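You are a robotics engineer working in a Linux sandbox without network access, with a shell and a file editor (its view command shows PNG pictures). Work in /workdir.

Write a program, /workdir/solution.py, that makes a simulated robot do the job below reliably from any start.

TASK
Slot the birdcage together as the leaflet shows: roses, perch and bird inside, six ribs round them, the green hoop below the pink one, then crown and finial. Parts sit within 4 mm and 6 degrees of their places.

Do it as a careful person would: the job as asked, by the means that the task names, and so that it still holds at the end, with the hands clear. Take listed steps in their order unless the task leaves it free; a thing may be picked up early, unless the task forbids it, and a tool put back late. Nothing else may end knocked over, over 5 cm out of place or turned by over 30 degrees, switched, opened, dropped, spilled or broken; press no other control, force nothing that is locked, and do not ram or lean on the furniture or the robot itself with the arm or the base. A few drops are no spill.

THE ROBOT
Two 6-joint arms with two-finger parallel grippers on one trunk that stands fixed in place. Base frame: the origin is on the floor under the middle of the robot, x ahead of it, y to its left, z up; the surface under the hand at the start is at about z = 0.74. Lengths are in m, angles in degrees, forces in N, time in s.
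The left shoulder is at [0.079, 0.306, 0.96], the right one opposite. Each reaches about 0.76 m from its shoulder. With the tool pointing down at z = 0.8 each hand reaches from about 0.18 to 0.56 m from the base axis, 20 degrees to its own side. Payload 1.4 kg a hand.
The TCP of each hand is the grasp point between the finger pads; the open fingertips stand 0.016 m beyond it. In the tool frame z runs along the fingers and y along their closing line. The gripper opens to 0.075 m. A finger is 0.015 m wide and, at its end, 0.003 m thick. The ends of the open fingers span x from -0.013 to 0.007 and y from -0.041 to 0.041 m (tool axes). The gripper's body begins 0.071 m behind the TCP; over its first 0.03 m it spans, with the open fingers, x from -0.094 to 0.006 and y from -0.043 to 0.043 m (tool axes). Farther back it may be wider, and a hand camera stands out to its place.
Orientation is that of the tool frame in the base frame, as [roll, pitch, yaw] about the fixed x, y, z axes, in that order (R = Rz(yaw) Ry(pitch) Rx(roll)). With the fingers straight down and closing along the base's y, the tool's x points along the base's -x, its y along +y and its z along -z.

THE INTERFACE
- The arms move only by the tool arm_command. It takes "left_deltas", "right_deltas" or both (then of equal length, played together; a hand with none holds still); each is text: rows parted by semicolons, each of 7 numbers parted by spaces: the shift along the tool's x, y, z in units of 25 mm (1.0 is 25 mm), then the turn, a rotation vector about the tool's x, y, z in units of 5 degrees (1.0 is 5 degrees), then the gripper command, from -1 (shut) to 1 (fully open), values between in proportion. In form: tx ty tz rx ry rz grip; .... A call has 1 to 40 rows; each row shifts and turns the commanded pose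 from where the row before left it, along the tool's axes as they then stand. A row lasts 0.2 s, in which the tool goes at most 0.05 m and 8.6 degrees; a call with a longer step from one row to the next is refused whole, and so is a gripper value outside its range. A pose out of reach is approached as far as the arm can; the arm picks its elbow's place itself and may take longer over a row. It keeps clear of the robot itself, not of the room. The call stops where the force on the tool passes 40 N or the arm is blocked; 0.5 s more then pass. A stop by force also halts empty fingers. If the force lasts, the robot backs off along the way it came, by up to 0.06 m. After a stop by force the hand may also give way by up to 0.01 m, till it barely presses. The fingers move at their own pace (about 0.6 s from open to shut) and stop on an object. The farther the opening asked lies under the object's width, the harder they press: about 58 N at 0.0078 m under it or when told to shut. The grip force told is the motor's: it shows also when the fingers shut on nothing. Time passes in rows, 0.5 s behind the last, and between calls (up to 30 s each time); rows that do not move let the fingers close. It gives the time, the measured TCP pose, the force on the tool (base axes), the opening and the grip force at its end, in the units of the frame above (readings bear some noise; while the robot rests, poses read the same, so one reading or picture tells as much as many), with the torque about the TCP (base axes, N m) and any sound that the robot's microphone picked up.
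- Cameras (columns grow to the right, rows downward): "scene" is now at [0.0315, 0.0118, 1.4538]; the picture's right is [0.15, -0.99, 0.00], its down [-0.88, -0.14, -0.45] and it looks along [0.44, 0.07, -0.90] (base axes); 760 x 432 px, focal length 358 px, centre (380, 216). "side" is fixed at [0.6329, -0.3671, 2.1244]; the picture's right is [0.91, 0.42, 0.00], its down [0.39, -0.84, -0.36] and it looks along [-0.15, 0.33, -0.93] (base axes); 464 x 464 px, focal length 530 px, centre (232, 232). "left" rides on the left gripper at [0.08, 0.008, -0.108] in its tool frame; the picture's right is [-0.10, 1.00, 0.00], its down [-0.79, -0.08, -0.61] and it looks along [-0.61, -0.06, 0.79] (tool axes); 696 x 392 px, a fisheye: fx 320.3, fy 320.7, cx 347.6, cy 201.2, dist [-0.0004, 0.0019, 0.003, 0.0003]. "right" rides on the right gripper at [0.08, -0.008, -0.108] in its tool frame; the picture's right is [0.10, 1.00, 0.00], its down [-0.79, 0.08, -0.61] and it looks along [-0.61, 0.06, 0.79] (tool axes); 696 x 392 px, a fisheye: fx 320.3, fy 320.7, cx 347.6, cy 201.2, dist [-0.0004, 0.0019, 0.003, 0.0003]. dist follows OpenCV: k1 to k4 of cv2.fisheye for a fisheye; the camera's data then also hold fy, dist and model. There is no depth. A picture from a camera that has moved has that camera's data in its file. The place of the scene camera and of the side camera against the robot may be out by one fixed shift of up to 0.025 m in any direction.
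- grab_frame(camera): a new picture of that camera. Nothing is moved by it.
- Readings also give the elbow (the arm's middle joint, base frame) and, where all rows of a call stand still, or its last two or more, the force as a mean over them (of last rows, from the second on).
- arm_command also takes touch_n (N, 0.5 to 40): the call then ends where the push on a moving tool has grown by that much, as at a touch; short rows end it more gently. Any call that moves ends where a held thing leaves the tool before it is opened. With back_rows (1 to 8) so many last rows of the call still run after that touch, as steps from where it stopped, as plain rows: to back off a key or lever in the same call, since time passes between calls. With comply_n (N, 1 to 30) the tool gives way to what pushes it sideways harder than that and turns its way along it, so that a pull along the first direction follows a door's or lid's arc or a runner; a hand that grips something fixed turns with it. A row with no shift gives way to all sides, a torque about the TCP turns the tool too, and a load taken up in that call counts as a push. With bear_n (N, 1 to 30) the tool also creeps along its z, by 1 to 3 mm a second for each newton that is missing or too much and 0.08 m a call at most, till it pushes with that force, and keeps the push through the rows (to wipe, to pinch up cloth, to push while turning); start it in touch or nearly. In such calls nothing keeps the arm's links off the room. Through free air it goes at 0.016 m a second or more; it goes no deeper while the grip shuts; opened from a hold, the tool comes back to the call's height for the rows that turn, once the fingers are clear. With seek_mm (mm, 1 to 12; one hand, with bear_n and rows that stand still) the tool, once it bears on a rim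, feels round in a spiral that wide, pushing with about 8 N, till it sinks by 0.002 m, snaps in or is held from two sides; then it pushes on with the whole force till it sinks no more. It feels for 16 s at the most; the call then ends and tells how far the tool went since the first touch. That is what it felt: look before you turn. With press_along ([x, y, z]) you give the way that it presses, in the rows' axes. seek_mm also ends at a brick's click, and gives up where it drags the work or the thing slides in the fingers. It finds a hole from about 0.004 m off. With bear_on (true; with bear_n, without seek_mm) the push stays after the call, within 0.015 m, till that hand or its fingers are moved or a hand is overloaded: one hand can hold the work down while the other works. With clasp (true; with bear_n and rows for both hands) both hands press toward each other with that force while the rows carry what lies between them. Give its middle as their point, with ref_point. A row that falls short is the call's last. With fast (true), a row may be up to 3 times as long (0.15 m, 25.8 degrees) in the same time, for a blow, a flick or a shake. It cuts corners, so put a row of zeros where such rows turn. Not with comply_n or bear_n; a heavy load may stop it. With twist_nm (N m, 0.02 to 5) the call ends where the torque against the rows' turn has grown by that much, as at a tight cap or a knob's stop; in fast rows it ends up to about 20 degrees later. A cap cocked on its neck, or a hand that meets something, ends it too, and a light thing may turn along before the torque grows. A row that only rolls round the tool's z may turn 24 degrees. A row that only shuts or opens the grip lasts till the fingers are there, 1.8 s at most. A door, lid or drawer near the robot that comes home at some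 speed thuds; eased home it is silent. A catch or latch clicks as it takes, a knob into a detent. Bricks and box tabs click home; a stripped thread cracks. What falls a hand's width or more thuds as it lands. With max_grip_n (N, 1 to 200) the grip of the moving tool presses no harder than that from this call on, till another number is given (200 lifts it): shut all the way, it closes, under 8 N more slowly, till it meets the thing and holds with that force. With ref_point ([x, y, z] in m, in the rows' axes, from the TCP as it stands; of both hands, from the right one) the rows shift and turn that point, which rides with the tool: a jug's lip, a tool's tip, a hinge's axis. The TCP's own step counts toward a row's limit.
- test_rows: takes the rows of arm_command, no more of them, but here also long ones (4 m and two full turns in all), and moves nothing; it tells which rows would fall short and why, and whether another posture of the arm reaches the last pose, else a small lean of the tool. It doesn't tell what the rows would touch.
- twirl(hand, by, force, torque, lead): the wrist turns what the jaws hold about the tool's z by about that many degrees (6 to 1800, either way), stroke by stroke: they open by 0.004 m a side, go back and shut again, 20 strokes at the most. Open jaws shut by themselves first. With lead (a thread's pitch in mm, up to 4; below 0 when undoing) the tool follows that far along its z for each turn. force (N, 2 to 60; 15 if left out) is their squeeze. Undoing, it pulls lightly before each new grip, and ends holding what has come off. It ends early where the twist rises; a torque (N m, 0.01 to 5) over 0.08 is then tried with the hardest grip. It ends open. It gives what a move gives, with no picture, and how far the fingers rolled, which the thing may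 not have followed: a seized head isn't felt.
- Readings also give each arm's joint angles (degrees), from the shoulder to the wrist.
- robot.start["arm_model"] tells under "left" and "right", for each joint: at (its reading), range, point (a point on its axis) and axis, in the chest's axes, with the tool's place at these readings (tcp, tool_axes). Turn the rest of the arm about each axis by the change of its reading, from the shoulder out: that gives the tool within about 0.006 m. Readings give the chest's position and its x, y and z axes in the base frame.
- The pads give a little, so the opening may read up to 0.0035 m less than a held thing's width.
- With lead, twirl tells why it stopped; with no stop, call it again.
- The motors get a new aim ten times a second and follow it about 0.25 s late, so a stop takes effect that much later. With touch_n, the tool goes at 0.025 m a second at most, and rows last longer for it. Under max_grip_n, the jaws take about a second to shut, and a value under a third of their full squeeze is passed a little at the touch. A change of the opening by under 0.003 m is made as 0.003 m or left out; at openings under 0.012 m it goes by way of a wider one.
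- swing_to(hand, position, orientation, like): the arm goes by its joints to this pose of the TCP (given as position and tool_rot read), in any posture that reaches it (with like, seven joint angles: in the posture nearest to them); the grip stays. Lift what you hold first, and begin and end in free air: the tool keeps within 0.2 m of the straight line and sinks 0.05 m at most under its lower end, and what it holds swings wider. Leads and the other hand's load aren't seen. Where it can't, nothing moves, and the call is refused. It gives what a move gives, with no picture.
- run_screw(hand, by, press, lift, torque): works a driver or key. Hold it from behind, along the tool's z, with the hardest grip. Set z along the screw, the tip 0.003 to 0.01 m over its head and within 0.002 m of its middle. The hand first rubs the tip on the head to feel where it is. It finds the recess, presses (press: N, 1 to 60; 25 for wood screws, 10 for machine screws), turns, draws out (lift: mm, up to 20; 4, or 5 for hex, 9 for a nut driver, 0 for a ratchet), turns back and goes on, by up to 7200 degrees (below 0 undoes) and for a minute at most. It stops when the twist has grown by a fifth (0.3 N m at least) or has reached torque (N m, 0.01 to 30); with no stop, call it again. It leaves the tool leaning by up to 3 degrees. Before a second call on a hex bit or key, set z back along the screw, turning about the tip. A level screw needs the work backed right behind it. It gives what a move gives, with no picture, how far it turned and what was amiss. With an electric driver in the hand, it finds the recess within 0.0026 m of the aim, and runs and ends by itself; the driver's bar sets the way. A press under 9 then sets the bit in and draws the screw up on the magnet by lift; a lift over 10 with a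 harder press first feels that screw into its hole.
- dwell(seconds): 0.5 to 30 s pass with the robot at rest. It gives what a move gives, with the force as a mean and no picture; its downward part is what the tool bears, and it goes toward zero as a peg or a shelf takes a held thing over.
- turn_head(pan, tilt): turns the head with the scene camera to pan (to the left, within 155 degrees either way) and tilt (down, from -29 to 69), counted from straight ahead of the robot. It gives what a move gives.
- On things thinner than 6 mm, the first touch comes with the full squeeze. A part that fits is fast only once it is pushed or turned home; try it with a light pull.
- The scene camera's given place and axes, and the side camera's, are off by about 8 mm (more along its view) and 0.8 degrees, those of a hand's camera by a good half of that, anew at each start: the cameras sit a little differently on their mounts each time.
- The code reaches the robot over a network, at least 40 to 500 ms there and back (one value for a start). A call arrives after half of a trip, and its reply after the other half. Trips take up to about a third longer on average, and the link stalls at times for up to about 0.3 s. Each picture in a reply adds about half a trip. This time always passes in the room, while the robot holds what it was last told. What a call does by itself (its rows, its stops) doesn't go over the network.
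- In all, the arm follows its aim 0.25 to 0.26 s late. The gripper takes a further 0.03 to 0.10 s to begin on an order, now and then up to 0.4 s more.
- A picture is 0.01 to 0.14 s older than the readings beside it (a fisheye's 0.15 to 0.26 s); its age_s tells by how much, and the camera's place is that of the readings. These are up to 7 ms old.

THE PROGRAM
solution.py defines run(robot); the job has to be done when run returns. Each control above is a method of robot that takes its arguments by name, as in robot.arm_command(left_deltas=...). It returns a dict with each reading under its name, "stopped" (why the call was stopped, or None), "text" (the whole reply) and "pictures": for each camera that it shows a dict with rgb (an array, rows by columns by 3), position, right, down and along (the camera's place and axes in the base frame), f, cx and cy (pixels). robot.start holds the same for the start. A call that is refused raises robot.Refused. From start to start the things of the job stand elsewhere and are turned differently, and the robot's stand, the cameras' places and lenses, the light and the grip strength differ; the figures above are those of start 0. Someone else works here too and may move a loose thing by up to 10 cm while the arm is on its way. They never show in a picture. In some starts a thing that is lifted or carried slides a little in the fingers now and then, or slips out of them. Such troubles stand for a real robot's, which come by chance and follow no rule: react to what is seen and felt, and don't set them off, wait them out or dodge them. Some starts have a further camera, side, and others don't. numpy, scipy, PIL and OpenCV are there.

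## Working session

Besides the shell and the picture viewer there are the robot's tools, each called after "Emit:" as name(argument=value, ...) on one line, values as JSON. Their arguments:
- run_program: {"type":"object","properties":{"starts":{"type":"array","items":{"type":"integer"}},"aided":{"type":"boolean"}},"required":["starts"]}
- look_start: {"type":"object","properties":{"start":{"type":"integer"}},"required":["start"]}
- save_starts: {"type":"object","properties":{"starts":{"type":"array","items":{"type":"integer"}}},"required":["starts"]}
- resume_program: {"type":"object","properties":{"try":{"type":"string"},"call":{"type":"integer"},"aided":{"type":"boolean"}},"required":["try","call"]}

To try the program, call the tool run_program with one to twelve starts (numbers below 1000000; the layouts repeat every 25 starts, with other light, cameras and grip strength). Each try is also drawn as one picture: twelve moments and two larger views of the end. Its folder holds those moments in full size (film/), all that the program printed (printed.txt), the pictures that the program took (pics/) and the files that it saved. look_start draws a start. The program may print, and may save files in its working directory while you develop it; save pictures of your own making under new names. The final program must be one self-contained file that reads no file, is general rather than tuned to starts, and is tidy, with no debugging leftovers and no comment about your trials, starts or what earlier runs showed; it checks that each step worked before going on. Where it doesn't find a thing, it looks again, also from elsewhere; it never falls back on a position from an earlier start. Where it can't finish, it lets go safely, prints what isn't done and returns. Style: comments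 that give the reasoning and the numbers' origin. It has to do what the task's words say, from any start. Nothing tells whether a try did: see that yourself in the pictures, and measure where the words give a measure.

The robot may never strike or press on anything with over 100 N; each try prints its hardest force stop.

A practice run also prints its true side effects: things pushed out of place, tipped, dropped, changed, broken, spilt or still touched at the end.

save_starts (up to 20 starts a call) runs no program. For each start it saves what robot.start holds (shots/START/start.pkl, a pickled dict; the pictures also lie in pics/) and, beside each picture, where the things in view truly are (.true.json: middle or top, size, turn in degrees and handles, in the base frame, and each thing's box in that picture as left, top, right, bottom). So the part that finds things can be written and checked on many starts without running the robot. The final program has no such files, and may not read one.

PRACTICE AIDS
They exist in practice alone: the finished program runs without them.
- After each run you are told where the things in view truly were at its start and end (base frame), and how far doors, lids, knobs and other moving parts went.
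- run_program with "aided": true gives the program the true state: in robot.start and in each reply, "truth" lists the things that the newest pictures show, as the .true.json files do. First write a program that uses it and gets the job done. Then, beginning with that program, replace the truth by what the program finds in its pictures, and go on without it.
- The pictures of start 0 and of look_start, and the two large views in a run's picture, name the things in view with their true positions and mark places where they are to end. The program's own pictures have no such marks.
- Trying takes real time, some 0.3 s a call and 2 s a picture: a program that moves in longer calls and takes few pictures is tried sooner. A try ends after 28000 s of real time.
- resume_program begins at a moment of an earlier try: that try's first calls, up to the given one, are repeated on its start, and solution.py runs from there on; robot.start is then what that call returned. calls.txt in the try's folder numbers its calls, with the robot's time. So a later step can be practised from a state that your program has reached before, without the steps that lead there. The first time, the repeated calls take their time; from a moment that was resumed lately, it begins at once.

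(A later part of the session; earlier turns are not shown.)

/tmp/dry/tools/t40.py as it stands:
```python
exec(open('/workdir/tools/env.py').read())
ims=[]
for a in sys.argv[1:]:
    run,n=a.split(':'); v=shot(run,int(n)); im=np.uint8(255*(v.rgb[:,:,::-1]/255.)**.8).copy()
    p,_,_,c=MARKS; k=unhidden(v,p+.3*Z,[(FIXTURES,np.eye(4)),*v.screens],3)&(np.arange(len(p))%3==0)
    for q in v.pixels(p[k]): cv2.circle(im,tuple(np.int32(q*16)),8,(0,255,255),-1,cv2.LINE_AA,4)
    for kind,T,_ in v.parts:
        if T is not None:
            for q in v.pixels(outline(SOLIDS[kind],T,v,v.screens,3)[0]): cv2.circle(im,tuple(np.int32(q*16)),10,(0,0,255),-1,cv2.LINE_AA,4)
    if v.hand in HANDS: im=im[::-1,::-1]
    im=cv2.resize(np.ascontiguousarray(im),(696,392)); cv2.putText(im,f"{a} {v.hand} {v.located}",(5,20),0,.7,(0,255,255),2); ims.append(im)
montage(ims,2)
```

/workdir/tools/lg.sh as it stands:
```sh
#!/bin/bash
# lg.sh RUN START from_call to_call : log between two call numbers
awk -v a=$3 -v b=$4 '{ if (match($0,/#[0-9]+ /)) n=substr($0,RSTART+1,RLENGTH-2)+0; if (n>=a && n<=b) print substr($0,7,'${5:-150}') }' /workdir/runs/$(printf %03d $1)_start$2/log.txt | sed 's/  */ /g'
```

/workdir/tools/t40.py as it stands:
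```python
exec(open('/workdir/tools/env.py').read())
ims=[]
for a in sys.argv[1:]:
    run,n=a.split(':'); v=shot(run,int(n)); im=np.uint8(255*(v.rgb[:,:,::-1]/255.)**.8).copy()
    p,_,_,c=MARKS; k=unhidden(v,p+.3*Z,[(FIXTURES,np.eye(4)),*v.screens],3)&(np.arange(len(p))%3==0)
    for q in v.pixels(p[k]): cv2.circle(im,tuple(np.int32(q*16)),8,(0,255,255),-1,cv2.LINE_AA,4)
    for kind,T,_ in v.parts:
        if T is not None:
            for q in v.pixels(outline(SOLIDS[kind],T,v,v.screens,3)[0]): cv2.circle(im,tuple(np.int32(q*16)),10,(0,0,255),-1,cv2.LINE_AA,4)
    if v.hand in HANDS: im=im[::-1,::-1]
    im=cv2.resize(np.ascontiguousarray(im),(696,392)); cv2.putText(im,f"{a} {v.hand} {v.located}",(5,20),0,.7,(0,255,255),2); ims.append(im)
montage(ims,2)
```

```bash
cd /workdir && tools/lg.sh 15 36 0 140 200 | head -230
```

```text
board [433.5 20.7 746. ] tilt 0.0 yaw 0.9
 search None
 #1 arm l 3 F [ 2. -0. 1.] w 75.1/0N 
 #2 arm r 11 F [ 1. -1. 1.] w 75.1/0N 
 #3 shot 1 l [-2.1 -1. -0.9 -0.4 0.2 -0. ] 
 #4 shot 2 r [ 5.6 0.9 1.7 1. -0.8 -0.1] 
 #5 shot 3 s 
 =search lost []
FILL 0 rose [state 5] t=12
 pick rose at [-137.1 266.9 8. ] tilt 0.0 yaw 0.0: r w27 @[-2, 0, 16] 50/60/r-8 open 45 c1.3
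 #6 arm r 30 F [0. 1. 0.] w 44.9/0N 
 #7 shot 4 r [-2.7 -4. -3.1 -0.4 0.3 0.3] 
 =sight True [-136. 268.4 8.4] tilt 0.0 yaw 0.0
 #8 arm r 1 F [-1. -2. 1.] w 44.9/0N 
 #9 arm r 8 {'touch_n': 10} F [-1. -5. 2.] w 44.9/0N 
 #10 arm r 1 {'max_grip_n': 7} F [-0. -1. -1.] w 27.5/8N 
 #11 arm r 1 {'max_grip_n': 200} F [-1. -0. -0.] w 27.0/51N 
 #12 arm r 4 F [-2. -3. 0.] w 27.0/51N 
 #13 shot 5 r [ 0.1 0.1 0.2 0. -0. 0.1] 
 =measure sup 0.58 dP [-0.6 0. -1.1 -0. 2.1 0.3] [-136.3 269.5 37.2] tilt 2.0 yaw -0.1
 pass_on [state 13] t=52
 insert r w27 @[-1, -2, 13] 52/-15/r-8 open 45 c2.7
 #14 arm r 14 F [-2. -3. 1.] w 27.0/51N 
 #15 arm l 12 F [-1. -0. 1.] w 75.1/0N 
 =watch True 60/-60/r-9 [-90. 187. 119.]
 #16 shot 6 r [ 0.2 0.6 -0.2 0.2 0.2 -0. ] 
 #17 shot 7 l [-0.5 1.6 -1.4 0.3 0. 0.3] 
 =measure sup 0.77 dP [ 0.3 0. 0.1 -0. 2.6 0.1] tip [-1.6 4.3] h 21.4 lean [1.1 2.9]
 #18 arm r 4 {'touch_n': 10} F [-0. -0. 0.] w 27.0/51N 
 #19 arm r 1 F [ 0. -1. 1.] w 27.0/51N 
 #20 arm r 1 F [-0. -1. 1.] w 27.0/51N 
 #21 shot 8 r [ 0.9 -1.3 -0.3 0. 0. -0.1] 
 #22 shot 9 l [ 0. -0. -0.1 -0. -0. 0. ] 
 =measure sup 0.77 dP [ 0.1 0. -0. 0. 0.9 0.1] tip [ 1.4 -2.3] h 10.6 lean [0.4 0.8]
 #23 arm r 1 {'touch_n': 10} F [ 1. 2. -0.] w 27.0/51N 
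 #24 arm r 1 F [-0. 1. -0.] w 27.0/51N 
 #25 arm r 1 F [-1. -1. -1.] w 27.0/51N 
 #26 shot 10 r [-0.7 0.9 -0.2 -0. 0. 0.1] 
 #27 shot 11 l [-0. -0. -0. -0. 0. -0.] 
 =measure sup 0.78 dP [-0.4 -0. 0.4 -0. 0. 0.1] tip [-0.6 -0.3] h 9.2 lean [0. 0.2]
 #28 arm r 8 {'touch_n': 10} F [-1. -1. 1.] w 27.0/51N 
 #29 shot 12 r [-0.1 0.5 0.4 0. -0.1 0.1] 
 #30 shot 13 l [ 0. -0. -0. -0. 0. -0.] 
 =measure sup 0.73 dP [ 0.3 0.1 -0.4 -0.2 1. 0.3] tip [-0.1 0.3] h 0.1 lean [0.7 0.8]
 #31 arm r 1 {'max_grip_n': 200} F [-1. -2. -0.] w 45.2/0N 
 #32 arm r 4 F [ 1. 3. -1.] w 45.2/0N 
 #33 shot 14 r [-0.3 -0.4 -0.5 -0.1 0. 0. ] 
 #34 shot 15 l [ 0. -0. -0. -0. 0. -0.] 
 =verify rose off [0.7 1.7]
FILL 1 rose [state 34] t=82
 pick rose at [-182.2 207.5 5.4] tilt 61.0 yaw 130.4 axis 130: l w27 @[1, 0, 18] 9/130/r2 open 45 c1.6
 #35 arm r 18 F [-1. 0. -1.] w 45.2/0N 
 #36 arm l 15 F [-1. 1. 1.] w 44.9/0N 
 #37 shot 16 l [ 1.7 -0.4 -0.1 0.2 -0.1 0.1] 
 =sight True [-182.2 207.5 5.4] tilt 61.0 yaw 129.7 axis 130
 #38 arm l 1 F [ 1. -0. -0.] w 44.9/0N 
 #39 arm l 8 {'touch_n': 10} F [-1. -0. 0.] w 44.9/0N 
 #40 arm l 1 {'max_grip_n': 7} F [-0. 0. -0.] w 27.0/6N 
 #41 arm l 1 {'max_grip_n': 200} F [ 0. -1. -0.] w 26.4/51N 
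 #42 arm l 4 F [-0. 1. -1.] w 26.4/52N 
 #43 shot 17 l [-0.2 -0.3 -0.3 0. 0.1 -0.2] 
 =measure sup 0.76 dP [ 0.4 -0.2 -0.1 0. -1.6 0.3] [-183.2 206.9 34.7] tilt 62.6 yaw 129.4 axis 129
 pass_on [state 43] t=106
 set_down l w27 @[-1, 0, 18] 11/40/r2 open 45 c1.8
 #44 arm l 14 F [-1. 0. 0.] w 26.4/52N 
 #45 shot 18 l [-2.2 0.4 -3.6 0.5 0.3 -0.2] 
 =measure sup 0.75 dP [ 0.5 0.1 0.3 -0. -0.1 -0.1] [ -91.9 -103.9 19.2] tilt 61.1 yaw 41.0 axis 40
 #46 arm l 5 {'touch_n': 10} F [-1. 3. 2.] w 26.4/52N 
 #47 arm l 1 {'max_grip_n': 200} F [0. 0. 1.] w 45.2/0N 
 #48 arm l 4 F [ 0. 0. -2.] w 45.2/0N 
 #49 shot 19 l [ 2. 0.7 -0.9 0. -0. 0.2] 
 =sight True [ -92.5 -103.7 5.4] tilt 61.0 yaw 39.4 axis 39
 pick rose at [ -92.5 -103.7 5.4] tilt 61.0 yaw 39.4 axis 39: r w27 @[-2, 0, 15] 1/-141/r0 open 45 c1.6
 #50 arm l 23 F [ 2. 1. -1.] w 45.2/0N 
 #51 arm r 13 F [-2. -1. -0.] w 45.2/0N 
 #52 shot 20 r [ 0.5 1.6 0.7 0. -0. 0.2] 
 =sight True [ -91.8 -103.4 5.4] tilt 61.0 yaw 39.5 axis 40
 #53 arm r 1 F [-1. -2. -0.] w 45.2/0N 
 #54 arm r 8 {'touch_n': 10} F [-1. -0. 0.] w 45.2/0N 
 #55 arm r 1 F [-1. -1. 1.] w 45.2/0N 
 #56 arm r 1 {'max_grip_n': 7} F [-1. -0. 0.] w 27.0/6N 
 #57 arm r 1 {'max_grip_n': 200} F [1. 1. 0.] w 26.4/50N 
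 #58 arm r 4 F [ 1. -0. -1.] w 26.4/50N 
 #59 shot 21 r [ 1. -1. -0.5 -0.1 -0. -0.3] 
 =measure sup 0.69 dP [-0.6 0. 0.1 -0.1 -3.3 0.1] [ -90.9 -104.7 33.7] tilt 57.8 yaw 39.2 axis 39
 pass_on [state 59] t=139
 insert r w27 @[-2, 0, 14] 57/90/r-8 open 45 c1.9
 #60 arm r 13 F [-1. -0. -1.] w 26.4/50N 
 #61 arm l 14 F [ 2. -1. 0.] w 45.2/0N 
 =watch True 12/-1/r-2 [ 9. 49. 129.]
 #62 shot 22 r [ 0.4 -0.3 -0.9 0. 0.2 -0.1] 
 #63 shot 23 l [-1.5 -1.8 0.9 0.2 0.1 -0.3] 
 =measure sup 0.68 dP [ 0.5 0.2 -0.9 -0.4 0.3 0.4] tip [ 0. -1.4] h 19.3 lean [-0.5 0.7]
 #64 arm r 2 {'touch_n': 10} F [-1. 0. 1.] w 26.4/50N 
 #65 arm r 1 F [1. 0. 0.] w 26.4/50N 
 #66 arm r 1 F [0. 1. 0.] w 26.4/50N 
 #67 shot 24 r [ 0.3 -0.6 -0.1 -0. 0. -0. ] 
 #68 shot 25 l [ 0.2 0.2 0.2 0. -0. 0. ] 
 =measure sup 0.64 dP [ 0.7 -0.2 -0.9 -0.2 1.4 0.3] tip [ 0.4 -1.8] h 9.6 lean [-1.2 0.3]
 #69 arm r 1 {'touch_n': 10} F [ 0. -0. 1.] w 26.4/50N 
 #70 shot 26 r [-0.3 0.4 -0.2 0. 0. 0.1] 
 #71 shot 27 l [ 0.2 -0.1 0. -0. -0. 0. ] 
 =measure sup 0.62 dP [ 0.6 0. -0.8 0.1 0.9 -0.1] tip [ 0. -1.] h 10.4 lean [-1.2 0.1]
 #72 arm r 9 {'touch_n': 10} F [-2. -2. 2.] w 26.4/49N 
 #73 shot 28 r [ 0.6 -0.4 0.4 0. -0. -0.1] 
 #74 shot 29 l [-0. 0.1 -0.1 0. 0. 0. ] 
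 =measure sup 0.71 dP [ 1.7 -0.3 -2. 0.8 18.7 -0.8] tip [ 0.6 -6.4] h -0.3 lean [-19.6 -0.7]
 #75 arm r 5 F [-0. 1. 0.] w 26.4/50N 
PRINT Trying again, as the rose doesn't go into its place
 pass_on [state 75] t=169
 set_down r w27 @[-2, 0, 15] 17/41/r-3 open 45 c1.6
 #76 arm r 11 F [-0. -0. 1.] w 26.4/49N 
 #77 shot 30 r [ 0.1 -0.8 0.4 0. 0. -0.1] 
 =measure sup 0.71 dP [-1.7 -0. 1.6 -0. -6. -0.3] [ -89.5 -103.8 21.4] tilt 54.4 yaw 40.4 axis 40
 #78 arm r 6 {'touch_n': 10} F [0. 0. 2.] w 26.4/50N stopped in row 6 (right hand): the force on the tool changed by as much as was asked; the commanded pose now lies on the row's line, as far alo
 #79 arm r 1 {'max_grip_n': 200} F [-1. -0. 0.] w 45.2/0N 
 #80 arm r 4 F [ 1. 0. -1.] w 45.2/0N 
 #81 shot 31 r [ 0. 0.3 0. -0.1 -0. 0. ] 
 =sight True [ -87. -100. 5.4] tilt 61.0 yaw 39.9 axis 40
 pick rose at [ -87. -100. 5.4] tilt 61.0 yaw 39.9 axis 40: r w27 @[-2, 0, 15] 1/-140/r0 open 45 c1.6
 #82 arm l 14 F [2. 1. 1.] w 45.2/0N 
 #83 arm r 3 F [-1. -1. 1.] w 45.2/0N 
 #84 shot 32 r [ 0.8 0.1 0.2 0.1 -0.1 -0.1] 
 =sight True [ -88.3 -101.7 5.4] tilt 61.0 yaw 42.0 axis 42
 #85 arm r 8 {'touch_n': 10} F [2. 0. 1.] w 45.2/0N 
 #86 arm r 1 {'max_grip_n': 7} F [-0. 1. -1.] w 27.0/6N 
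 #87 arm r 1 {'max_grip_n': 200} F [ 1. 0. -1.] w 26.4/49N 
 #88 arm r 4 F [ 2. 1. -1.] w 26.4/50N 
 #89 shot 33 r [-0.2 -0.3 -0.8 -0.1 0.1 -0. ] 
 =measure sup 0.72 dP [-0.5 0.1 -0.2 -0.1 -1.9 -0. ] [ -88.8 -101. 32.9] tilt 59.3 yaw 42.3 axis 42
 pass_on [state 89] t=199
 insert r w27 @[-1, 0, 16] 58/30/r-8 open 45 c1.6
 #90 arm r 12 F [ 0. -0. 2.] w 26.4/48N 
 #91 arm l 16 F [-4. 1. -2.] w 45.2/0N 
 =watch True 24/-105/r-4 [ 26. 43. 172.]
 #92 shot 34 r [-0.9 0.3 -0.5 0. 0.1 0. ] 
 #93 shot 35 l [-0.2 0.3 1.7 0.2 -0.3 0.1] 
 =measure sup 0.75 dP [ 0.5 0. -0.7 -0.1 1.4 0.2] tip [-3. -3.] h 20.0 lean [-0.5 1.5]
 #94 arm r 3 {'touch_n': 10} F [ 0. -0. 1.] w 26.4/49N 
 #95 arm r 1 F [ 0. -0. 0.] w 26.4/49N 
 #96 shot 36 r [ 0.4 -0.7 -0.2 -0. 0. -0.1] 
 #97 shot 37 l [-0. 0. -0.1 0. -0. -0. ] 
 =measure sup 0.73 dP [ 0. 0. 0.1 0. 0.4 -0.1] tip [ 0.2 -0.2] h 10.2 lean [0.1 0.4]
 #98 arm r 9 {'touch_n': 10} F [-2. -1. 3.] w 26.4/49N 
 #99 shot 38 r [-0.1 0.3 0.4 0.1 0. 0.1] 
 #100 shot 39 l [-0.1 -0. 0. 0. -0. -0. ] 
 =measure sup 0.70 dP [-0.4 0. 0.3 -0.1 0.1 0.2] tip [1.3 0.6] h 0.1 lean [0.2 0.6]
 #101 arm r 1 {'max_grip_n': 200} F [-0. -0. 1.] w 45.2/0N 
 #102 arm r 4 F [ 2. 1. -2.] w 45.2/0N 
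 #103 shot 40 r [-0.2 -0.5 -0.8 -0.1 0. -0.1] 
 #104 shot 41 l [-0. -0. -0. 0. -0. -0.] 
 =verify rose off [1.8 1.2]
FILL 2 rose [state 104] t=221
 pick rose at [-222.9 53.4 -0.6] tilt 61.0 yaw -176.4 axis -176: l w27 @[2, 0, 17] 19/-176/r3 open 45 c1.7
 #105 arm r 15 F [ 0. -0. 1.] w 45.2/0N 
 #106 arm l 16 F [ 1. -1. -0.] w 45.2/0N 
 #107 shot 42 l [ 1.4 1.1 -0.5 0. -0.1 0. ] 
 =sight True [-222.8 53.2 -0.5] tilt 61.0 yaw -176.3 axis -176
 #108 arm l 1 F [ 0. -1. -0.] w 45.2/0N 
 #109 arm l 8 {'touch_n': 10} F [ 1. -1. -0.] w 45.2/0N 
 #110 arm l 1 {'max_grip_n': 7} F [ 0. 0. -0.] w 27.0/6N 
 #111 arm l 1 {'max_grip_n': 200} F [ 0. -0. 1.] w 26.4/49N 
 #112 arm l 4 F [-0. -0. -1.] w 26.4/50N 
 #113 shot 43 l [-0.4 0.4 -0.3 0.1 0. -0.1] 
 =measure sup 0.90 dP [-0.1 0. -0.2 0. -0.4 0.4] [-223.5 53.3 27.1] tilt 61.3 yaw -176.8 axis -177
 pass_on [state 113] t=242
 set_down l w27 @[-2, 0, 18] 19/34/r3 open 45 c1.7
 #114 arm l 24 F [-2. 4. 1.] w 26.4/50N 
 #115 shot 44 l [0.4 0.3 0.1 0. 0.1 0.1] 
 =measure sup 0.87 dP [ 0.1 -0. -0.2 0. -0.3 -0.2] [ -91.4 -102.7 22.4] tilt 61.7 yaw 34.5 axis 34
 #116 arm l 6 {'touch_n': 10} F [-2. 2. 4.] w 26.4/50N 
 #117 arm l 1 {'max_grip_n': 200} F [-1. 2. 2.] w 45.2/0N 
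 #118 arm l 4 F [ 1. -1. -0.] w 45.2/0N 
 #119 shot 45 l [ 0.4 0.3 -1. 0. -0. -0. ] 
 =sight True [ -91.3 -103.9 5.4] tilt 61.0 yaw 34.4 axis 34
 pick rose at [ -91.3 -103.9 5.4] tilt 61.0 yaw 34.4 axis 34: r w27 @[-2, 0, 15] 1/-146/r0 open 45 c1.6
 #120 arm l 24 F [2. 1. 0.] w 45.2/0N 
 #121 arm r 13 F [ 0. 0. -0.] w 45.2/0N 
 #122 shot 46 r [-0.6 0.5 0.3 -0.1 -0. 0.1] 
 =sight True [ -90.7 -103.5 5.4] tilt 61.0 yaw 34.8 axis 35
 #123 arm r 1 F [0. 1. 1.] w 45.2/0N 
 #124 arm r 8 {'touch_n': 10} F [-1. -0. -0.] w 45.2/0N 
 #125 arm r 1 {'max_grip_n': 7} F [-1. 0. 0.] w 27.0/6N 
 #126 arm r 1 {'max_grip_n': 200} F [-0. 0. 0.] w 26.4/49N 
 #127 arm r 4 F [ 1. 1. -1.] w 26.4/49N 
 #128 shot 47 r [ 1.3 -1.1 -0.7 -0. -0. -0.2] 
 =measure sup 0.75 dP [ 0.1 0.1 -1. -0.2 -0.4 0.1] [ -90.5 -106.3 34.1] tilt 60.7 yaw 34.8 axis 34
 pass_on [state 128] t=277
 insert r w27 @[0, 0, 14] 60/60/r-9 open 45 c2.1
 #129 arm r 12 F [-1. -2. 2.] w 26.4/49N 
 #130 arm l 17 F [-2. 1. 1.] w 45.2/0N 
 =watch True 1/-74/r0 [ 4. 68. 131.]
 #131 shot 48 r [ 0.6 -0.6 -0. 0.1 -0. -0.1] 
 #132 shot 49 l [0.5 1. 0.5 0. 0. 0.2] 
 =measure sup 0.72 dP [ 0.1 -0. -0.3 -0. -0.4 0. ] tip [-1.6 -3.8] h 20.8 lean [ 0.6 -0.3]
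 #133 arm r 4 {'touch_n': 10} F [-0. -1. -0.] w 26.4/49N 
 #134 arm r 1 F [-0. -1. 2.] w 26.4/49N 
 #135 arm r 1 F [ 1. 1. -1.] w 26.4/49N 
 #136 shot 50 r [-0.6 0.4 -0.4 -0.1 0.1 0.1] 
 #137 shot 51 l [ 0. 0. -0.1 -0. -0. -0. ] 
 =measure sup 0.74 dP [ 0.1 -0. -0.1 0.1 -0.3 -0.1] tip [-0.5 -0.1] h 9.1 lean [ 0. -0.2]
 #138 arm r 8 {'touch_n': 10} F [-1. -0. 2.] w 26.4/49N 
 #139 shot 52 r [ 0.1 0.1 0.3 0. -0. -0. ] 
 #140 shot 53 l [ 0. -0. -0. 0. -0. -0.] 
 =measure sup 0.68 dP [-0.4 -0.1 0.2 -0.1 -0.8 0.2] tip [0.6 0.5] h 0.3 lean [ 0.9 -0.5]
```

```bash
cd /workdir && tools/lg.sh 15 36 140 460 170 | grep -v "^ #[0-9]* shot.*\]" | grep -v "^ #[0-9]* arm [lr] [0-9]* F.*N $" | head -220
```

```text
 =measure sup 0.68 dP [-0.4 -0.1 0.2 -0.1 -0.8 0.2] tip [0.6 0.5] h 0.3 lean [ 0.9 -0.5]
 #141 arm r 1 {'max_grip_n': 200} F [-1. -0. 0.] w 45.2/0N 
 =verify rose off [0.5 0.7]
FILL 3 perch [state 144] t=301
 pick perch at [-141.8 307.2 9.1] tilt 91.0 yaw -7.5 axis 173: l w14 @[4, 0, 24] 9/173/r2 open 32 c2.6
 =sight True [-142.1 307.5 9.1] tilt 91.0 yaw -7.2 axis 173
 #148 arm l 8 {'touch_n': 10} F [-1. 0. 1.] w 32.2/0N 
 #149 arm l 1 {'max_grip_n': 7} F [-1. 0. -0.] w 11.9/9N 
 #150 arm l 1 {'max_grip_n': 200} F [ 0. -0. -0.] w 11.3/52N 
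 =measure sup 0.94 dP [-1.4 -0.2 1.3 -0.1 -1.9 0.2] [-141.8 307.5 36.5] tilt 92.9 yaw -4.1 axis 173
 pass_on [state 152] t=321
 set_down l w14 @[-9, 0, 25] 18/120/r2 open 32 c2.2
 =measure sup 0.92 dP [-0.3 -0.1 0.4 -0.2 -0.3 0. ] [-64.6 106.9 25.4] tilt 91.3 yaw 77.8 axis 173
 #155 arm l 6 {'touch_n': 10} F [-2. 0. 0.] w 11.3/53N 
 #156 arm l 1 {'max_grip_n': 200} F [-0. -0. -2.] w 32.2/0N 
 =sight True [-65.2 110.1 9.1] tilt 91.0 yaw -6.9 axis 173
 pick perch at [-65.2 110.1 9.1] tilt 91.0 yaw -6.9 axis 173: r w16 @[-4, 0, 47] 21/-7/r4 open 34 c3.5
 =sight True [-65.1 110.3 9.1] tilt 91.0 yaw -6.4 axis 174
 #163 arm r 8 {'touch_n': 10} F [-1. -2. 1.] w 34.2/0N 
 #164 arm r 1 {'max_grip_n': 7} F [-1. -1. 0.] w 15.4/11N 
 #165 arm r 1 {'max_grip_n': 200} F [-1. 1. 2.] w 14.8/53N 
 =measure sup 0.96 dP [-0.9 0. -0.5 1. 3. 0.1] [-64.9 109.8 36.3] tilt 94.0 yaw 3.2 axis 174
 pass_on [state 167] t=356
 insert r w16 @[-6, 0, 46] 73/46/r-10 open 34 c2.4
 =watch True 36/-45/r-6 [-69. 65. 152.]
 =measure sup 0.86 dP [ 0.3 -0. -0.8 2. 0.3 0.7] tip [1.3 0.2] h 21.7 lean [-0.5 0.5]
 #172 arm r 2 {'touch_n': 10} F [-1. 0. 2.] w 14.8/53N 
 =measure sup 0.87 dP [-0.1 0. -0. 0.3 -1.2 0.3] tip [ 0.2 -0.1] h 12.3 lean [ 0.9 -0.7]
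 #177 arm r 9 {'touch_n': 10} F [-1. -1. 3.] w 14.8/53N 
 =measure sup 0.87 dP [ 1. 0.3 -4.3 0.1 3.8 0.4] tip [0.7 0.7] h 8.0 lean [0.1 0.4]
 #181 arm r 2 {'touch_n': 10} F [ 0. 0. -1.] w 14.8/53N 
 =measure sup 0.90 dP [ 0.1 -0.1 0.6 -0.5 1. -0.4] tip [-0.7 -1.4] h 9.2 lean [-1.3 0.9]
 #187 arm r 1 {'touch_n': 10} F [0. 1. 2.] w 14.8/53N 
 =measure sup 0.88 dP [ 0. -0. 0.1 -0.1 0.2 -0. ] tip [-0.2 -0.2] h 12.8 lean [-0.1 0.1]
 #191 arm r 9 {'touch_n': 10} F [-2. -2. 4.] w 14.8/53N 
 =measure sup 0.83 dP [ 2.1 0. -4.7 -0.1 3.3 -0. ] tip [-0.1 -0.5] h 6.5 lean [-1. 0.6]
 #194 arm r 6 {'touch_n': 20} F [-3. -3. 9.] w 14.8/53N stopped in row 5 (right hand): the force on the tool changed by as much as was asked; the commanded pose now 
 =measure sup 0.91 dP [-0.9 0.1 1.1 -0.3 -0.1 0.2] tip [-0.7 -0.1] h 5.2 lean [-0.2 0.8]
 #197 arm r 5 {'touch_n': 20} F [-2. -1. 4.] w 14.8/53N stopped in row 3 (right hand): the force on the tool passed its limit at 44 N (the readings are from after th
 =measure sup 0.93 dP [ 0.1 0.1 -0.2 2.2 0.3 0.5] tip [-0.9 -0.4] h 5.5 lean [-0.3 1.1]
 #200 arm r 5 {'touch_n': 20} F [-1. -0. 3.] w 14.8/53N stopped in row 3 (right hand): the force on the tool changed by as much as was asked; the commanded pose now 
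 =measure sup 0.91 dP [-0.2 -0. 0.5 -0.8 -0.4 -0.2] tip [-0.4 -0.2] h 6.1 lean [0. 0.6]
PRINT Trying again, as the perch doesn't go into its place
 pass_on [state 203] t=402
 set_down r w16 @[-4, 0, 46] 11/-86/r2 open 34 c2.5
 =measure sup 0.92 dP [-1.8 0.1 4.4 -0.5 -4.9 -0. ] [ -91.7 -116.2 18. ] tilt 85.6 yaw 116.8 axis 113
 #207 arm r 4 {'touch_n': 10} F [-0. -1. -0.] w 14.8/53N 
 #208 arm r 1 {'max_grip_n': 200} F [0. 1. 0.] w 33.6/0N 
 =sight True [ -90.9 -117.2 9.1] tilt 91.0 yaw -66.8 axis 113
 pick perch at [ -90.9 -117.2 9.1] tilt 91.0 yaw -66.8 axis 113: r w16 @[-4, 0, 47] 21/-67/r4 open 34 c2.4
 =sight True [ -91. -116.7 9.1] tilt 91.0 yaw -66.6 axis 113
 #213 arm r 8 {'touch_n': 10} F [1. 1. 1.] w 33.6/0N 
 #214 arm r 1 {'max_grip_n': 7} F [ 0. 0. -0.] w 15.4/6N 
 #215 arm r 1 {'max_grip_n': 200} F [-1. 0. -0.] w 14.8/53N 
 =measure sup 0.97 dP [ 0.1 0.2 -0.4 0.8 2.9 0.2] [ -91.9 -117.9 38.1] tilt 94.1 yaw -57.0 axis 113
 pass_on [state 217] t=430
 insert r w16 @[-6, 0, 46] 73/46/r-10 open 34 c2.3
 =watch True 36/-45/r-6 [-77. 61. 155.]
 =measure sup 0.87 dP [ 0.2 0.1 -0.4 2.3 -0.6 1. ] tip [-0.2 -2. ] h 24.4 lean [ 0.4 -0.6]
 #222 arm r 4 {'touch_n': 10} F [-0. -1. 1.] w 14.8/53N 
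 =measure sup 0.87 dP [-0.1 -0. 0. 2.4 -0.5 0.7] tip [-0.2 -0.6] h 11.7 lean [ 0.2 -0.3]
 #226 arm r 9 {'touch_n': 10} F [ 0. -0. 1.] w 14.8/53N 
 =measure sup 0.90 dP [ 0.6 0.2 -0. -0.4 -1. 0.3] tip [0.4 0.1] h -1.0 lean [ 1.3 -0.9]
 #229 arm r 1 {'max_grip_n': 200} F [0. 0. 1.] w 33.9/0N 
 =verify perch off [1.2 0.4]
FILL 4 bird [state 232] t=453
 pick bird at [-222.3 -60. 2.4] tilt 78.6 yaw -67.4 axis -155: l w53 @[0, 5, 23] 16/160/r2 open 71 c7.6
 =sight True [-222.6 -60.1 1.7] tilt 75.3 yaw -68.0 axis -154
 #237 arm l 8 {'touch_n': 10} F [-1. 2. 0.] w 71.3/0N 
 #238 arm l 1 {'max_grip_n': 7} F [1. 0. 1.] w 51.9/6N 
 #239 arm l 1 {'max_grip_n': 25} F [-0. 0. 0.] w 51.6/24N 
 =measure sup 0.82 dP [-0.9 -0.6 -0. 0.2 0.3 0. ] [-223.1 -59.4 28.3] tilt 74.9 yaw -68.2 axis -154
 pass_on [state 241] t=475
 hand_over giver 35/-101/r0 [-89. -19. 174.] taker r w22 @[1, 0, 14] 74/7/r5 open 40 c2.3 c7.5
 =measure sup 0.67 dP [ 0. -0.3 0.2 -1.5 0.7 -0. ] [-65.1 -28.4 158.3] tilt 81.4 yaw -91.0 axis 174
 #247 arm r 8 {'touch_n': 10} F [-1. -2. 1.] w 39.7/0N 
 #250 arm r 1 {'max_grip_n': 7} F [ 0. -1. 1.] w 20.6/9N 
 #251 arm r 1 {'max_grip_n': 25} F [ 0. -1. 1.] w 20.3/25N 
 #252 arm l 1 {'max_grip_n': 200} F [-1. -0. -0.] w 69.6/0N 
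 =measure sup 0.59 dP [ 0.3 1.1 -2.2 -3.9 0.3 1.5] [-65.6 -29.5 157.2] tilt 78.2 yaw -92.4 axis 171
 pass_on [state 256] t=507
 insert r w22 @[0, 0, 12] 16/96/r-3 open 40 c2.2
 =watch True 36/-60/r-6 [-79. 122. 238.]
 =measure sup 0.71 dP [-0.4 0.3 0.5 -0.7 0.5 0.8] tip [-0.4 -0.7] h 17.4 lean [-1.1 0.7 -0.4]
 #261 arm r 2 {'touch_n': 10} F [-4. -1. 1.] w 20.3/25N 
 =measure sup 0.69 dP [-0.1 0. 0.1 -0.1 0.1 0.1] tip [0.9 0.5] h 10.8 lean [-0.1 0.1 -0.1]
 #266 arm r 9 {'touch_n': 10} F [ 1. -0. 2.] w 20.3/26N 
 =measure sup 0.71 dP [-0.2 0.2 0.2 -0.6 -0.1 0.2] tip [0.6 0.8] h -0.4 lean [-0.1 0.5 -0.2]
 #269 arm r 1 {'max_grip_n': 200} F [-0. 0. 1.] w 40.3/0N 
 =verify bird off [0.8 2.1]
FILL 5 rib [state 272] t=530
 pick rib at [-13.9 375.5 20.1] tilt 0.2 yaw -179.6: l w4 @[0, 0, 100] 45/1/r-7 open 22.0 c1.2
 =sight True [-14. 375.3 20.3] tilt 0.1 yaw 179.7
 #276 arm l 8 {'touch_n': 10} F [0. 0. 0.] w 22.0/0N 
 #277 arm l 1 {'max_grip_n': 200} F [-0. 0. 1.] w 3.2/53N 
 =measure sup 0.99 dP [-0.3 0.8 -0.5 -0.2 0.1 0.5] [-15.7 375.6 50. ] tilt 0.4 yaw 179.5
 pass_on [state 279] t=544
 hand_over giver 75/-101/r-10 [-90. -99. 124.] taker r w4 @[-36, 0, 148] 45/79/r-7 open 22 c3.7 c8.0
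 #283 shot 108 l NOT LOCATED 
 =measure sup 0.68 dP [-0.9 -0.3 0.2 0.7 -0.3 0.5] [ -97.5 -155.7 36.4] tilt 30.1 yaw 78.7 axis 79
 #286 arm r 8 {'touch_n': 10} F [ 0. -1. -0.] w 22.3/0N 
 #287 arm r 1 {'max_grip_n': 200} F [0. 0. 1.] w 3.5/53N 
 #288 arm l 1 {'max_grip_n': 200} F [ 1. 0. -0.] w 21.2/0N 
 #291 shot 111 l NOT LOCATED 
 =measure sup 0.80 dP [-0.5 0.6 1.6 -0.3 -0.5 0.1] [ -99.2 -154.7 33.8] tilt 29.4 yaw 79.5 axis 78
 pass_on [state 292] t=580
 insert r w4 @[-37, 0, 148] 75/30/r-10 open 22 c0.9
 =watch True 24/-103/r-4 [ 62. 97. 174.]
 #295 shot 112 r NOT LOCATED 
 =measure sup 0.56 dP [-1.6 -0.1 2.6 -0.4 -1. -0.3] tip [1.2 0.4] h 26.8 lean [ 0.3 -0.8 0.7]
 #297 arm r 2 {'touch_n': 10} F [-0. -1. 1.] w 3.5/53N 
 #300 shot 114 r NOT LOCATED 
 =measure sup 0.61 dP [-1.3 0.1 2.2 -0.1 -0.8 0. ] tip [1.6 0.6] h 20.9 lean [ 0.1 -0.5 -0.2]
 #302 arm r 1 {'touch_n': 10} F [ 0. 0. -0.] w 3.5/53N 
 #305 shot 116 r NOT LOCATED 
 =measure sup 0.59 dP [-1.1 0. 1.5 0. -0.6 -0. ] tip [2.1 0.3] h 21.3 lean [ 0.2 -0.6 -0.1]
 #307 arm r 1 {'touch_n': 10} F [-0. 0. -1.] w 3.5/53N 
 #310 shot 118 r NOT LOCATED 
 =measure sup 0.59 dP [-0.6 0. 1. 0. -0.4 0. ] tip [1. 0.8] h 21.1 lean [ 0.1 -0.3 -0. ]
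 #312 arm r 14 {'touch_n': 10} F [-2. -2. 6.] w 3.5/53N 
 #313 shot 120 r NOT LOCATED 
 =measure sup 0.59 dP [-0.6 -0.6 0.9 0.2 -0.4 -0.2] tip [15.4 11.4] h 19.4 lean [ 2.6 -3.5 -0.5]
 #315 arm r 7 {'touch_n': 10} F [-0. -0. -1.] w 3.5/52N 
 #318 shot 122 r NOT LOCATED 
 =measure sup 0.58 dP [-0.2 0.6 -0. 0. -0. 0.2] tip [0.6 1.7] h 22.0 lean [ 0.4 -0.1 -0.2]
 #320 arm r 1 {'touch_n': 10} F [-0. 0. -1.] w 3.5/53N 
 #323 shot 124 r NOT LOCATED 
 =measure sup 0.57 dP [-0.5 0.2 0.3 0. -0.2 0.1] tip [0.2 1.5] h 21.9 lean [ 0.4 -0. -0.1]
 #325 arm r 21 {'touch_n': 10} F [-4. -4. 8.] w 3.5/53N 
 #326 shot 126 r NOT LOCATED 
 =measure sup 0.54 dP [-0.3 0.1 0.3 0.2 -0.1 0.1] tip [18.9 12.7] h 22.5 lean [ 3.1 -3.6 -0.7]
 #328 arm r 7 {'touch_n': 10} F [-0. 0. -1.] w 3.5/53N 
 #331 shot 128 r NOT LOCATED 
 =measure sup 0.56 dP [-0.4 0.7 0.3 0. -0.1 0.3] tip [ 2.6 -0.2] h 23.7 lean [ 0.4 -0.3 -0.1]
 #333 arm r 1 {'touch_n': 10} F [1. 0. 1.] w 3.5/53N 
 #336 shot 130 r NOT LOCATED 
 =measure sup 0.57 dP [ 0.1 -0. -0.2 0.1 0.1 0. ] tip [1.1 0.1] h 22.4 lean [ 0.3 -0.2 -0.3]
 #338 arm r 14 {'touch_n': 10} F [-1. -0. 9.] w 3.5/54N 
 #339 shot 132 r NOT LOCATED 
 =measure sup 0.53 dP [ 0.4 -0.2 -0.3 0.5 0.1 0.1] tip [20.2 11.7] h 24.5 lean [ 3. -4. -1.]
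 #341 arm r 7 {'touch_n': 10} F [ 1. -0. 2.] w 3.5/53N 
 #344 shot 134 r NOT LOCATED 
 =measure sup 0.50 dP [0. 0.8 0.1 0.1 0. 0.4] tip [2.5 4.4] h 23.5 lean [ 0.7 -0.3 -0.2]
 #346 arm r 1 {'touch_n': 10} F [0. 1. 5.] w 3.5/53N 
 #349 shot 136 r NOT LOCATED 
 =measure sup 0.50 dP [ 0.3 0.1 -0.5 0. 0.2 0. ] tip [1.4 3. ] h 22.8 lean [ 0.5 -0.1 -0.2]
 #351 arm r 1 {'touch_n': 10} F [2. 2. 3.] w 3.5/53N 
 #354 shot 138 r NOT LOCATED 
 =measure sup 0.51 dP [-0.7 0.3 0.9 -0. -0.3 0.1] tip [1.5 3.2] h 22.2 lean [ 0.3 -0.3 0.3]
 #356 arm r 1 {'touch_n': 10} F [-1. 0. 7.] w 3.5/53N 
 #359 shot 140 r NOT LOCATED 
 =measure sup 0.51 dP [-0.3 0. 0.4 0. -0.2 0. ] tip [1.8 2.9] h 22.3 lean [ 0.3 -0.3 0.2]
 #361 arm r 14 {'touch_n': 10} F [-1. -1. 12.] w 3.5/54N 
 #362 shot 142 r NOT LOCATED 
 =measure sup 0.43 dP [ 0.4 -0.3 -0.5 0.1 0.2 -0.2] tip [18.1 11.7] h 21.8 lean [ 2.8 -3.9 -0.2]
 #364 arm r 7 {'touch_n': 10} F [2. 2. 4.] w 3.5/53N 
PRINT Trying again, as the rib doesn't come to stand over its place
 pass_on [state 366] t=682
 insert r w4 @[-39, -1, 147] 71/31/r-9 open 22 c0.9
 =watch True 24/-104/r-4 [ 62. 97. 173.]
 #368 shot 144 r NOT LOCATED 
 =measure sup 0.54 dP [-0. 0.3 -0. -0. 0. 0.2] tip [-5. -2.4] h 21.9 lean [-0.5 1. 0. ]
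 #370 arm r 1 {'touch_n': 10} F [-2. -2. 6.] w 3.5/53N 
 #373 shot 146 r NOT LOCATED 
 =measure sup 0.53 dP [-1. -0.1 1.2 0.1 -0.5 -0.1] tip [2.5 0.6] h 22.1 lean [ 0.4 -0.6 -0.1]
 #375 arm r 1 {'touch_n': 10} F [-1. 0. 4.] w 3.5/52N 
 #378 shot 148 r NOT LOCATED 
 =measure sup 0.53 dP [-1.3 0.2 1.8 -0. -0.7 0.1] tip [3.4 2.5] h 22.9 lean [ 0.5 -0.9 0. ]
 #380 arm r 1 {'touch_n': 10} F [-1. -0. 7.] w 3.5/53N 
 #383 shot 150 r NOT LOCATED 
 =measure sup 0.54 dP [ 0.9 -0. -1.1 0.1 0.5 0. ] tip [0.3 0.1] h 21.7 lean [-0.2 0.2 -0.1]
 #385 arm r 14 {'touch_n': 10} F [-0. -0. 12.] w 3.5/53N 
 #386 shot 152 r NOT LOCATED 
 =measure sup 0.44 dP [ 0.1 -0.4 -0.4 0.1 0.1 -0.2] tip [15. 9.4] h 20.9 lean [ 2.2 -3. -0.6]
 #388 arm r 7 {'touch_n': 10} F [1. 2. 4.] w 3.5/53N 
 #391 shot 154 r NOT LOCATED 
 =measure sup 0.52 dP [ 0. 0.4 -0.5 -0. 0.2 0.2] tip [-1. 1.1] h 21.5 lean [ 0.2 0.4 -0. ]
 #393 arm r 1 {'touch_n': 10} F [2. 2. 5.] w 3.5/53N 
 #396 shot 156 r NOT LOCATED 
 =measure sup 0.52 dP [-0.1 -0. -0. -0.1 0. -0.1] tip [0.1 0.1] h 21.8 lean [ 0.1 -0.1 0.2]
 #398 arm r 14 {'touch_n': 10} F [-2. -0. 13.] w 3.5/53N 
 #399 shot 158 r NOT LOCATED 
 =measure sup 0.44 dP [ 0.1 0.2 -0.3 -0.1 0.1 0. ] tip [15.1 9.2] h 20.6 lean [ 2.5 -3.4 0.1]
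 #401 arm r 7 {'touch_n': 10} F [1. 2. 4.] w 3.5/53N 
 #404 shot 160 r NOT LOCATED 
 =measure sup 0.51 dP [-0.3 0.1 0.1 0.1 -0. 0.1] tip [0.5 0.3] h 21.2 lean [ 0.2 -0.1 -0.2]
 #406 arm r 1 {'touch_n': 10} F [2. 2. 5.] w 3.5/53N 
 #407 shot 162 r NOT LOCATED 
 =measure sup 0.50 dP [-0.7 0.1 0.9 -0. -0.4 0. ] tip [ 1.3 -0.5] h 21.6 lean [ 0.3 -0.2 0.2]
 #409 arm r 14 {'touch_n': 10} F [-2. 0. 13.] w 3.5/53N 
 #410 shot 164 r NOT LOCATED 
 =measure sup 0.44 dP [ 2.1 -0.4 -3.1 0. 1.2 -0.2] tip [10.3 5.8] h 19.4 lean [ 1.9 -2.2 -0. ]
 #412 arm r 5 {'touch_n': 10} F [2. 2. 4.] w 3.5/53N 
 #415 shot 166 r NOT LOCATED 
 =measure sup 0.50 dP [-0.6 0.2 0.5 -0. -0.2 0.1] tip [0.9 0.1] h 20.9 lean [ 0.1 -0. -0. ]
 #417 arm r 13 {'touch_n': 10} F [-1. -0. 13.] w 3.5/53N 
 #418 shot 168 r NOT LOCATED 
 =measure sup 0.45 dP [-0.1 -0.4 0. -0. -0. -0.2] tip [14.7 7.6] h 20.1 lean [ 2.4 -3.4 -0.2]
 #420 arm r 7 {'touch_n': 10} F [1. 0. 5.] w 3.5/53N 
 #423 shot 170 r NOT LOCATED 
 =measure sup 0.49 dP [-0.4 -0. 0.2 -0.1 -0.1 -0. ] tip [-0.6 -0.4] h 21.2 lean [-0. -0.2 0. ]
 #425 arm r 14 {'touch_n': 10} F [-1. -1. 14.] w 3.5/53N 
 #426 shot 172 r NOT LOCATED 
 =measure sup 0.46 dP [ 0.6 -0.2 -1.3 0.1 0.4 -0. ] tip [12.3 6.5] h 19.8 lean [ 2.1 -3.1 -0.4]
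PRINT Trying again, as the rib doesn't go into its place
 pass_on [state 428] t=767
 insert r w4 @[-39, -1, 145] 72/31/r-10 open 22 c0.9
 =watch True 24/-104/r-4 [ 62. 97. 173.]
 #430 shot 174 r NOT LOCATED 
 =measure sup 0.52 dP [-0.7 -0. 0.7 0. -0.3 0. ] tip [-4.6 -3.4] h 18.8 lean [-1.1 1.3 0.2]
 #432 arm r 2 {'touch_n': 10} F [-2. 0. 10.] w 3.5/53N 
 #435 shot 176 r NOT LOCATED 
 =measure sup 0.49 dP [ 0.1 -0.1 -0.2 0. 0.1 -0. ] tip [-0.5 -1.9] h 19.7 lean [-0.3 0.3 -0.1]
 #437 arm r 1 {'touch_n': 10} F [-2. -2. 10.] w 3.5/53N 
 #440 shot 178 r NOT LOCATED 
 =measure sup 0.48 dP [ 0. -0. -0.1 -0. 0.1 -0. ] tip [ 0.8 -0.6] h 20.1 lean [ 0. -0.1 -0.1]
 #442 arm r 13 {'touch_n': 10} F [-1. -1. 14.] w 3.5/53N 
 #443 shot 180 r NOT LOCATED 
 =measure sup 0.44 dP [ 0.6 -0.2 -1. -0. 0.4 -0.2] tip [13.4 7.2] h 19.5 lean [ 2.2 -3.1 -0.2]
 #445 arm r 7 {'touch_n': 10} F [1. 1. 5.] w 3.5/54N 
```

```bash
cd /workdir && ls runs/015_start36 | grep -v "shot\|state" ; ls runs/015_start36/film; ls runs | tail -12; cat runs/015_start36/printed.txt | head -20
```

```text
calls.pkl
calls.txt
film
film.png
log.txt
pics
printed.txt
solution.py
00_0s.png
01_69s.png
02_133s.png
03_197s.png
04_313s.png
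05_491s.png
06_751s.png
07_974s.png
08_1173s.png
09_1354s.png
10_1587s.png
11_1787s.png
014_start10
014_start11
014_start12
014_start13
014_start14
014_start17
014_start22
014_start7
015_start36
015_start39
015_start42
015_start48
Trying again, as the rose doesn't go into its place
Trying again, as the perch doesn't go into its place
Trying again, as the rib doesn't come to stand over its place
Trying again, as the rib doesn't go into its place
Trying again, as the rib doesn't go into its place
Trying again, as no clear way for the left hand
Trying again, as the left hand was stopped on its way: stopped in row 32 (left hand): the arm was blocked (forearm on something outside); the commanded pose is now the measured one
Trying again, as the left hand was stopped on its way: stopped in row 19 (left hand): the arm was blocked (forearm on something outside); the commanded pose is now the measured one
Trying again, as the rib is not to be seen in its place
Trying again, as the rib is no longer where it was
Trying again, as no clear way for the left hand
Trying again, as no clear way for the left hand
Trying again, as no clear way for the left hand
Trying again, as no clear way for the left hand
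Trying again, as no clear way for the left hand
Trying again, as no clear way for the left hand
Trying again, as no clear way for the left hand
Trying again, as no clear way for the left hand
Trying again, as no clear way for the left hand
Trying again, as no clear way for the left hand
```

```bash
cd /workdir && export OMP_NUM_THREADS=1 && python tools/t40.py 15s36:118 15s36:119 15s36:120 15s36:121 15s36:130 15s36:131
```

```text
(no output)
```

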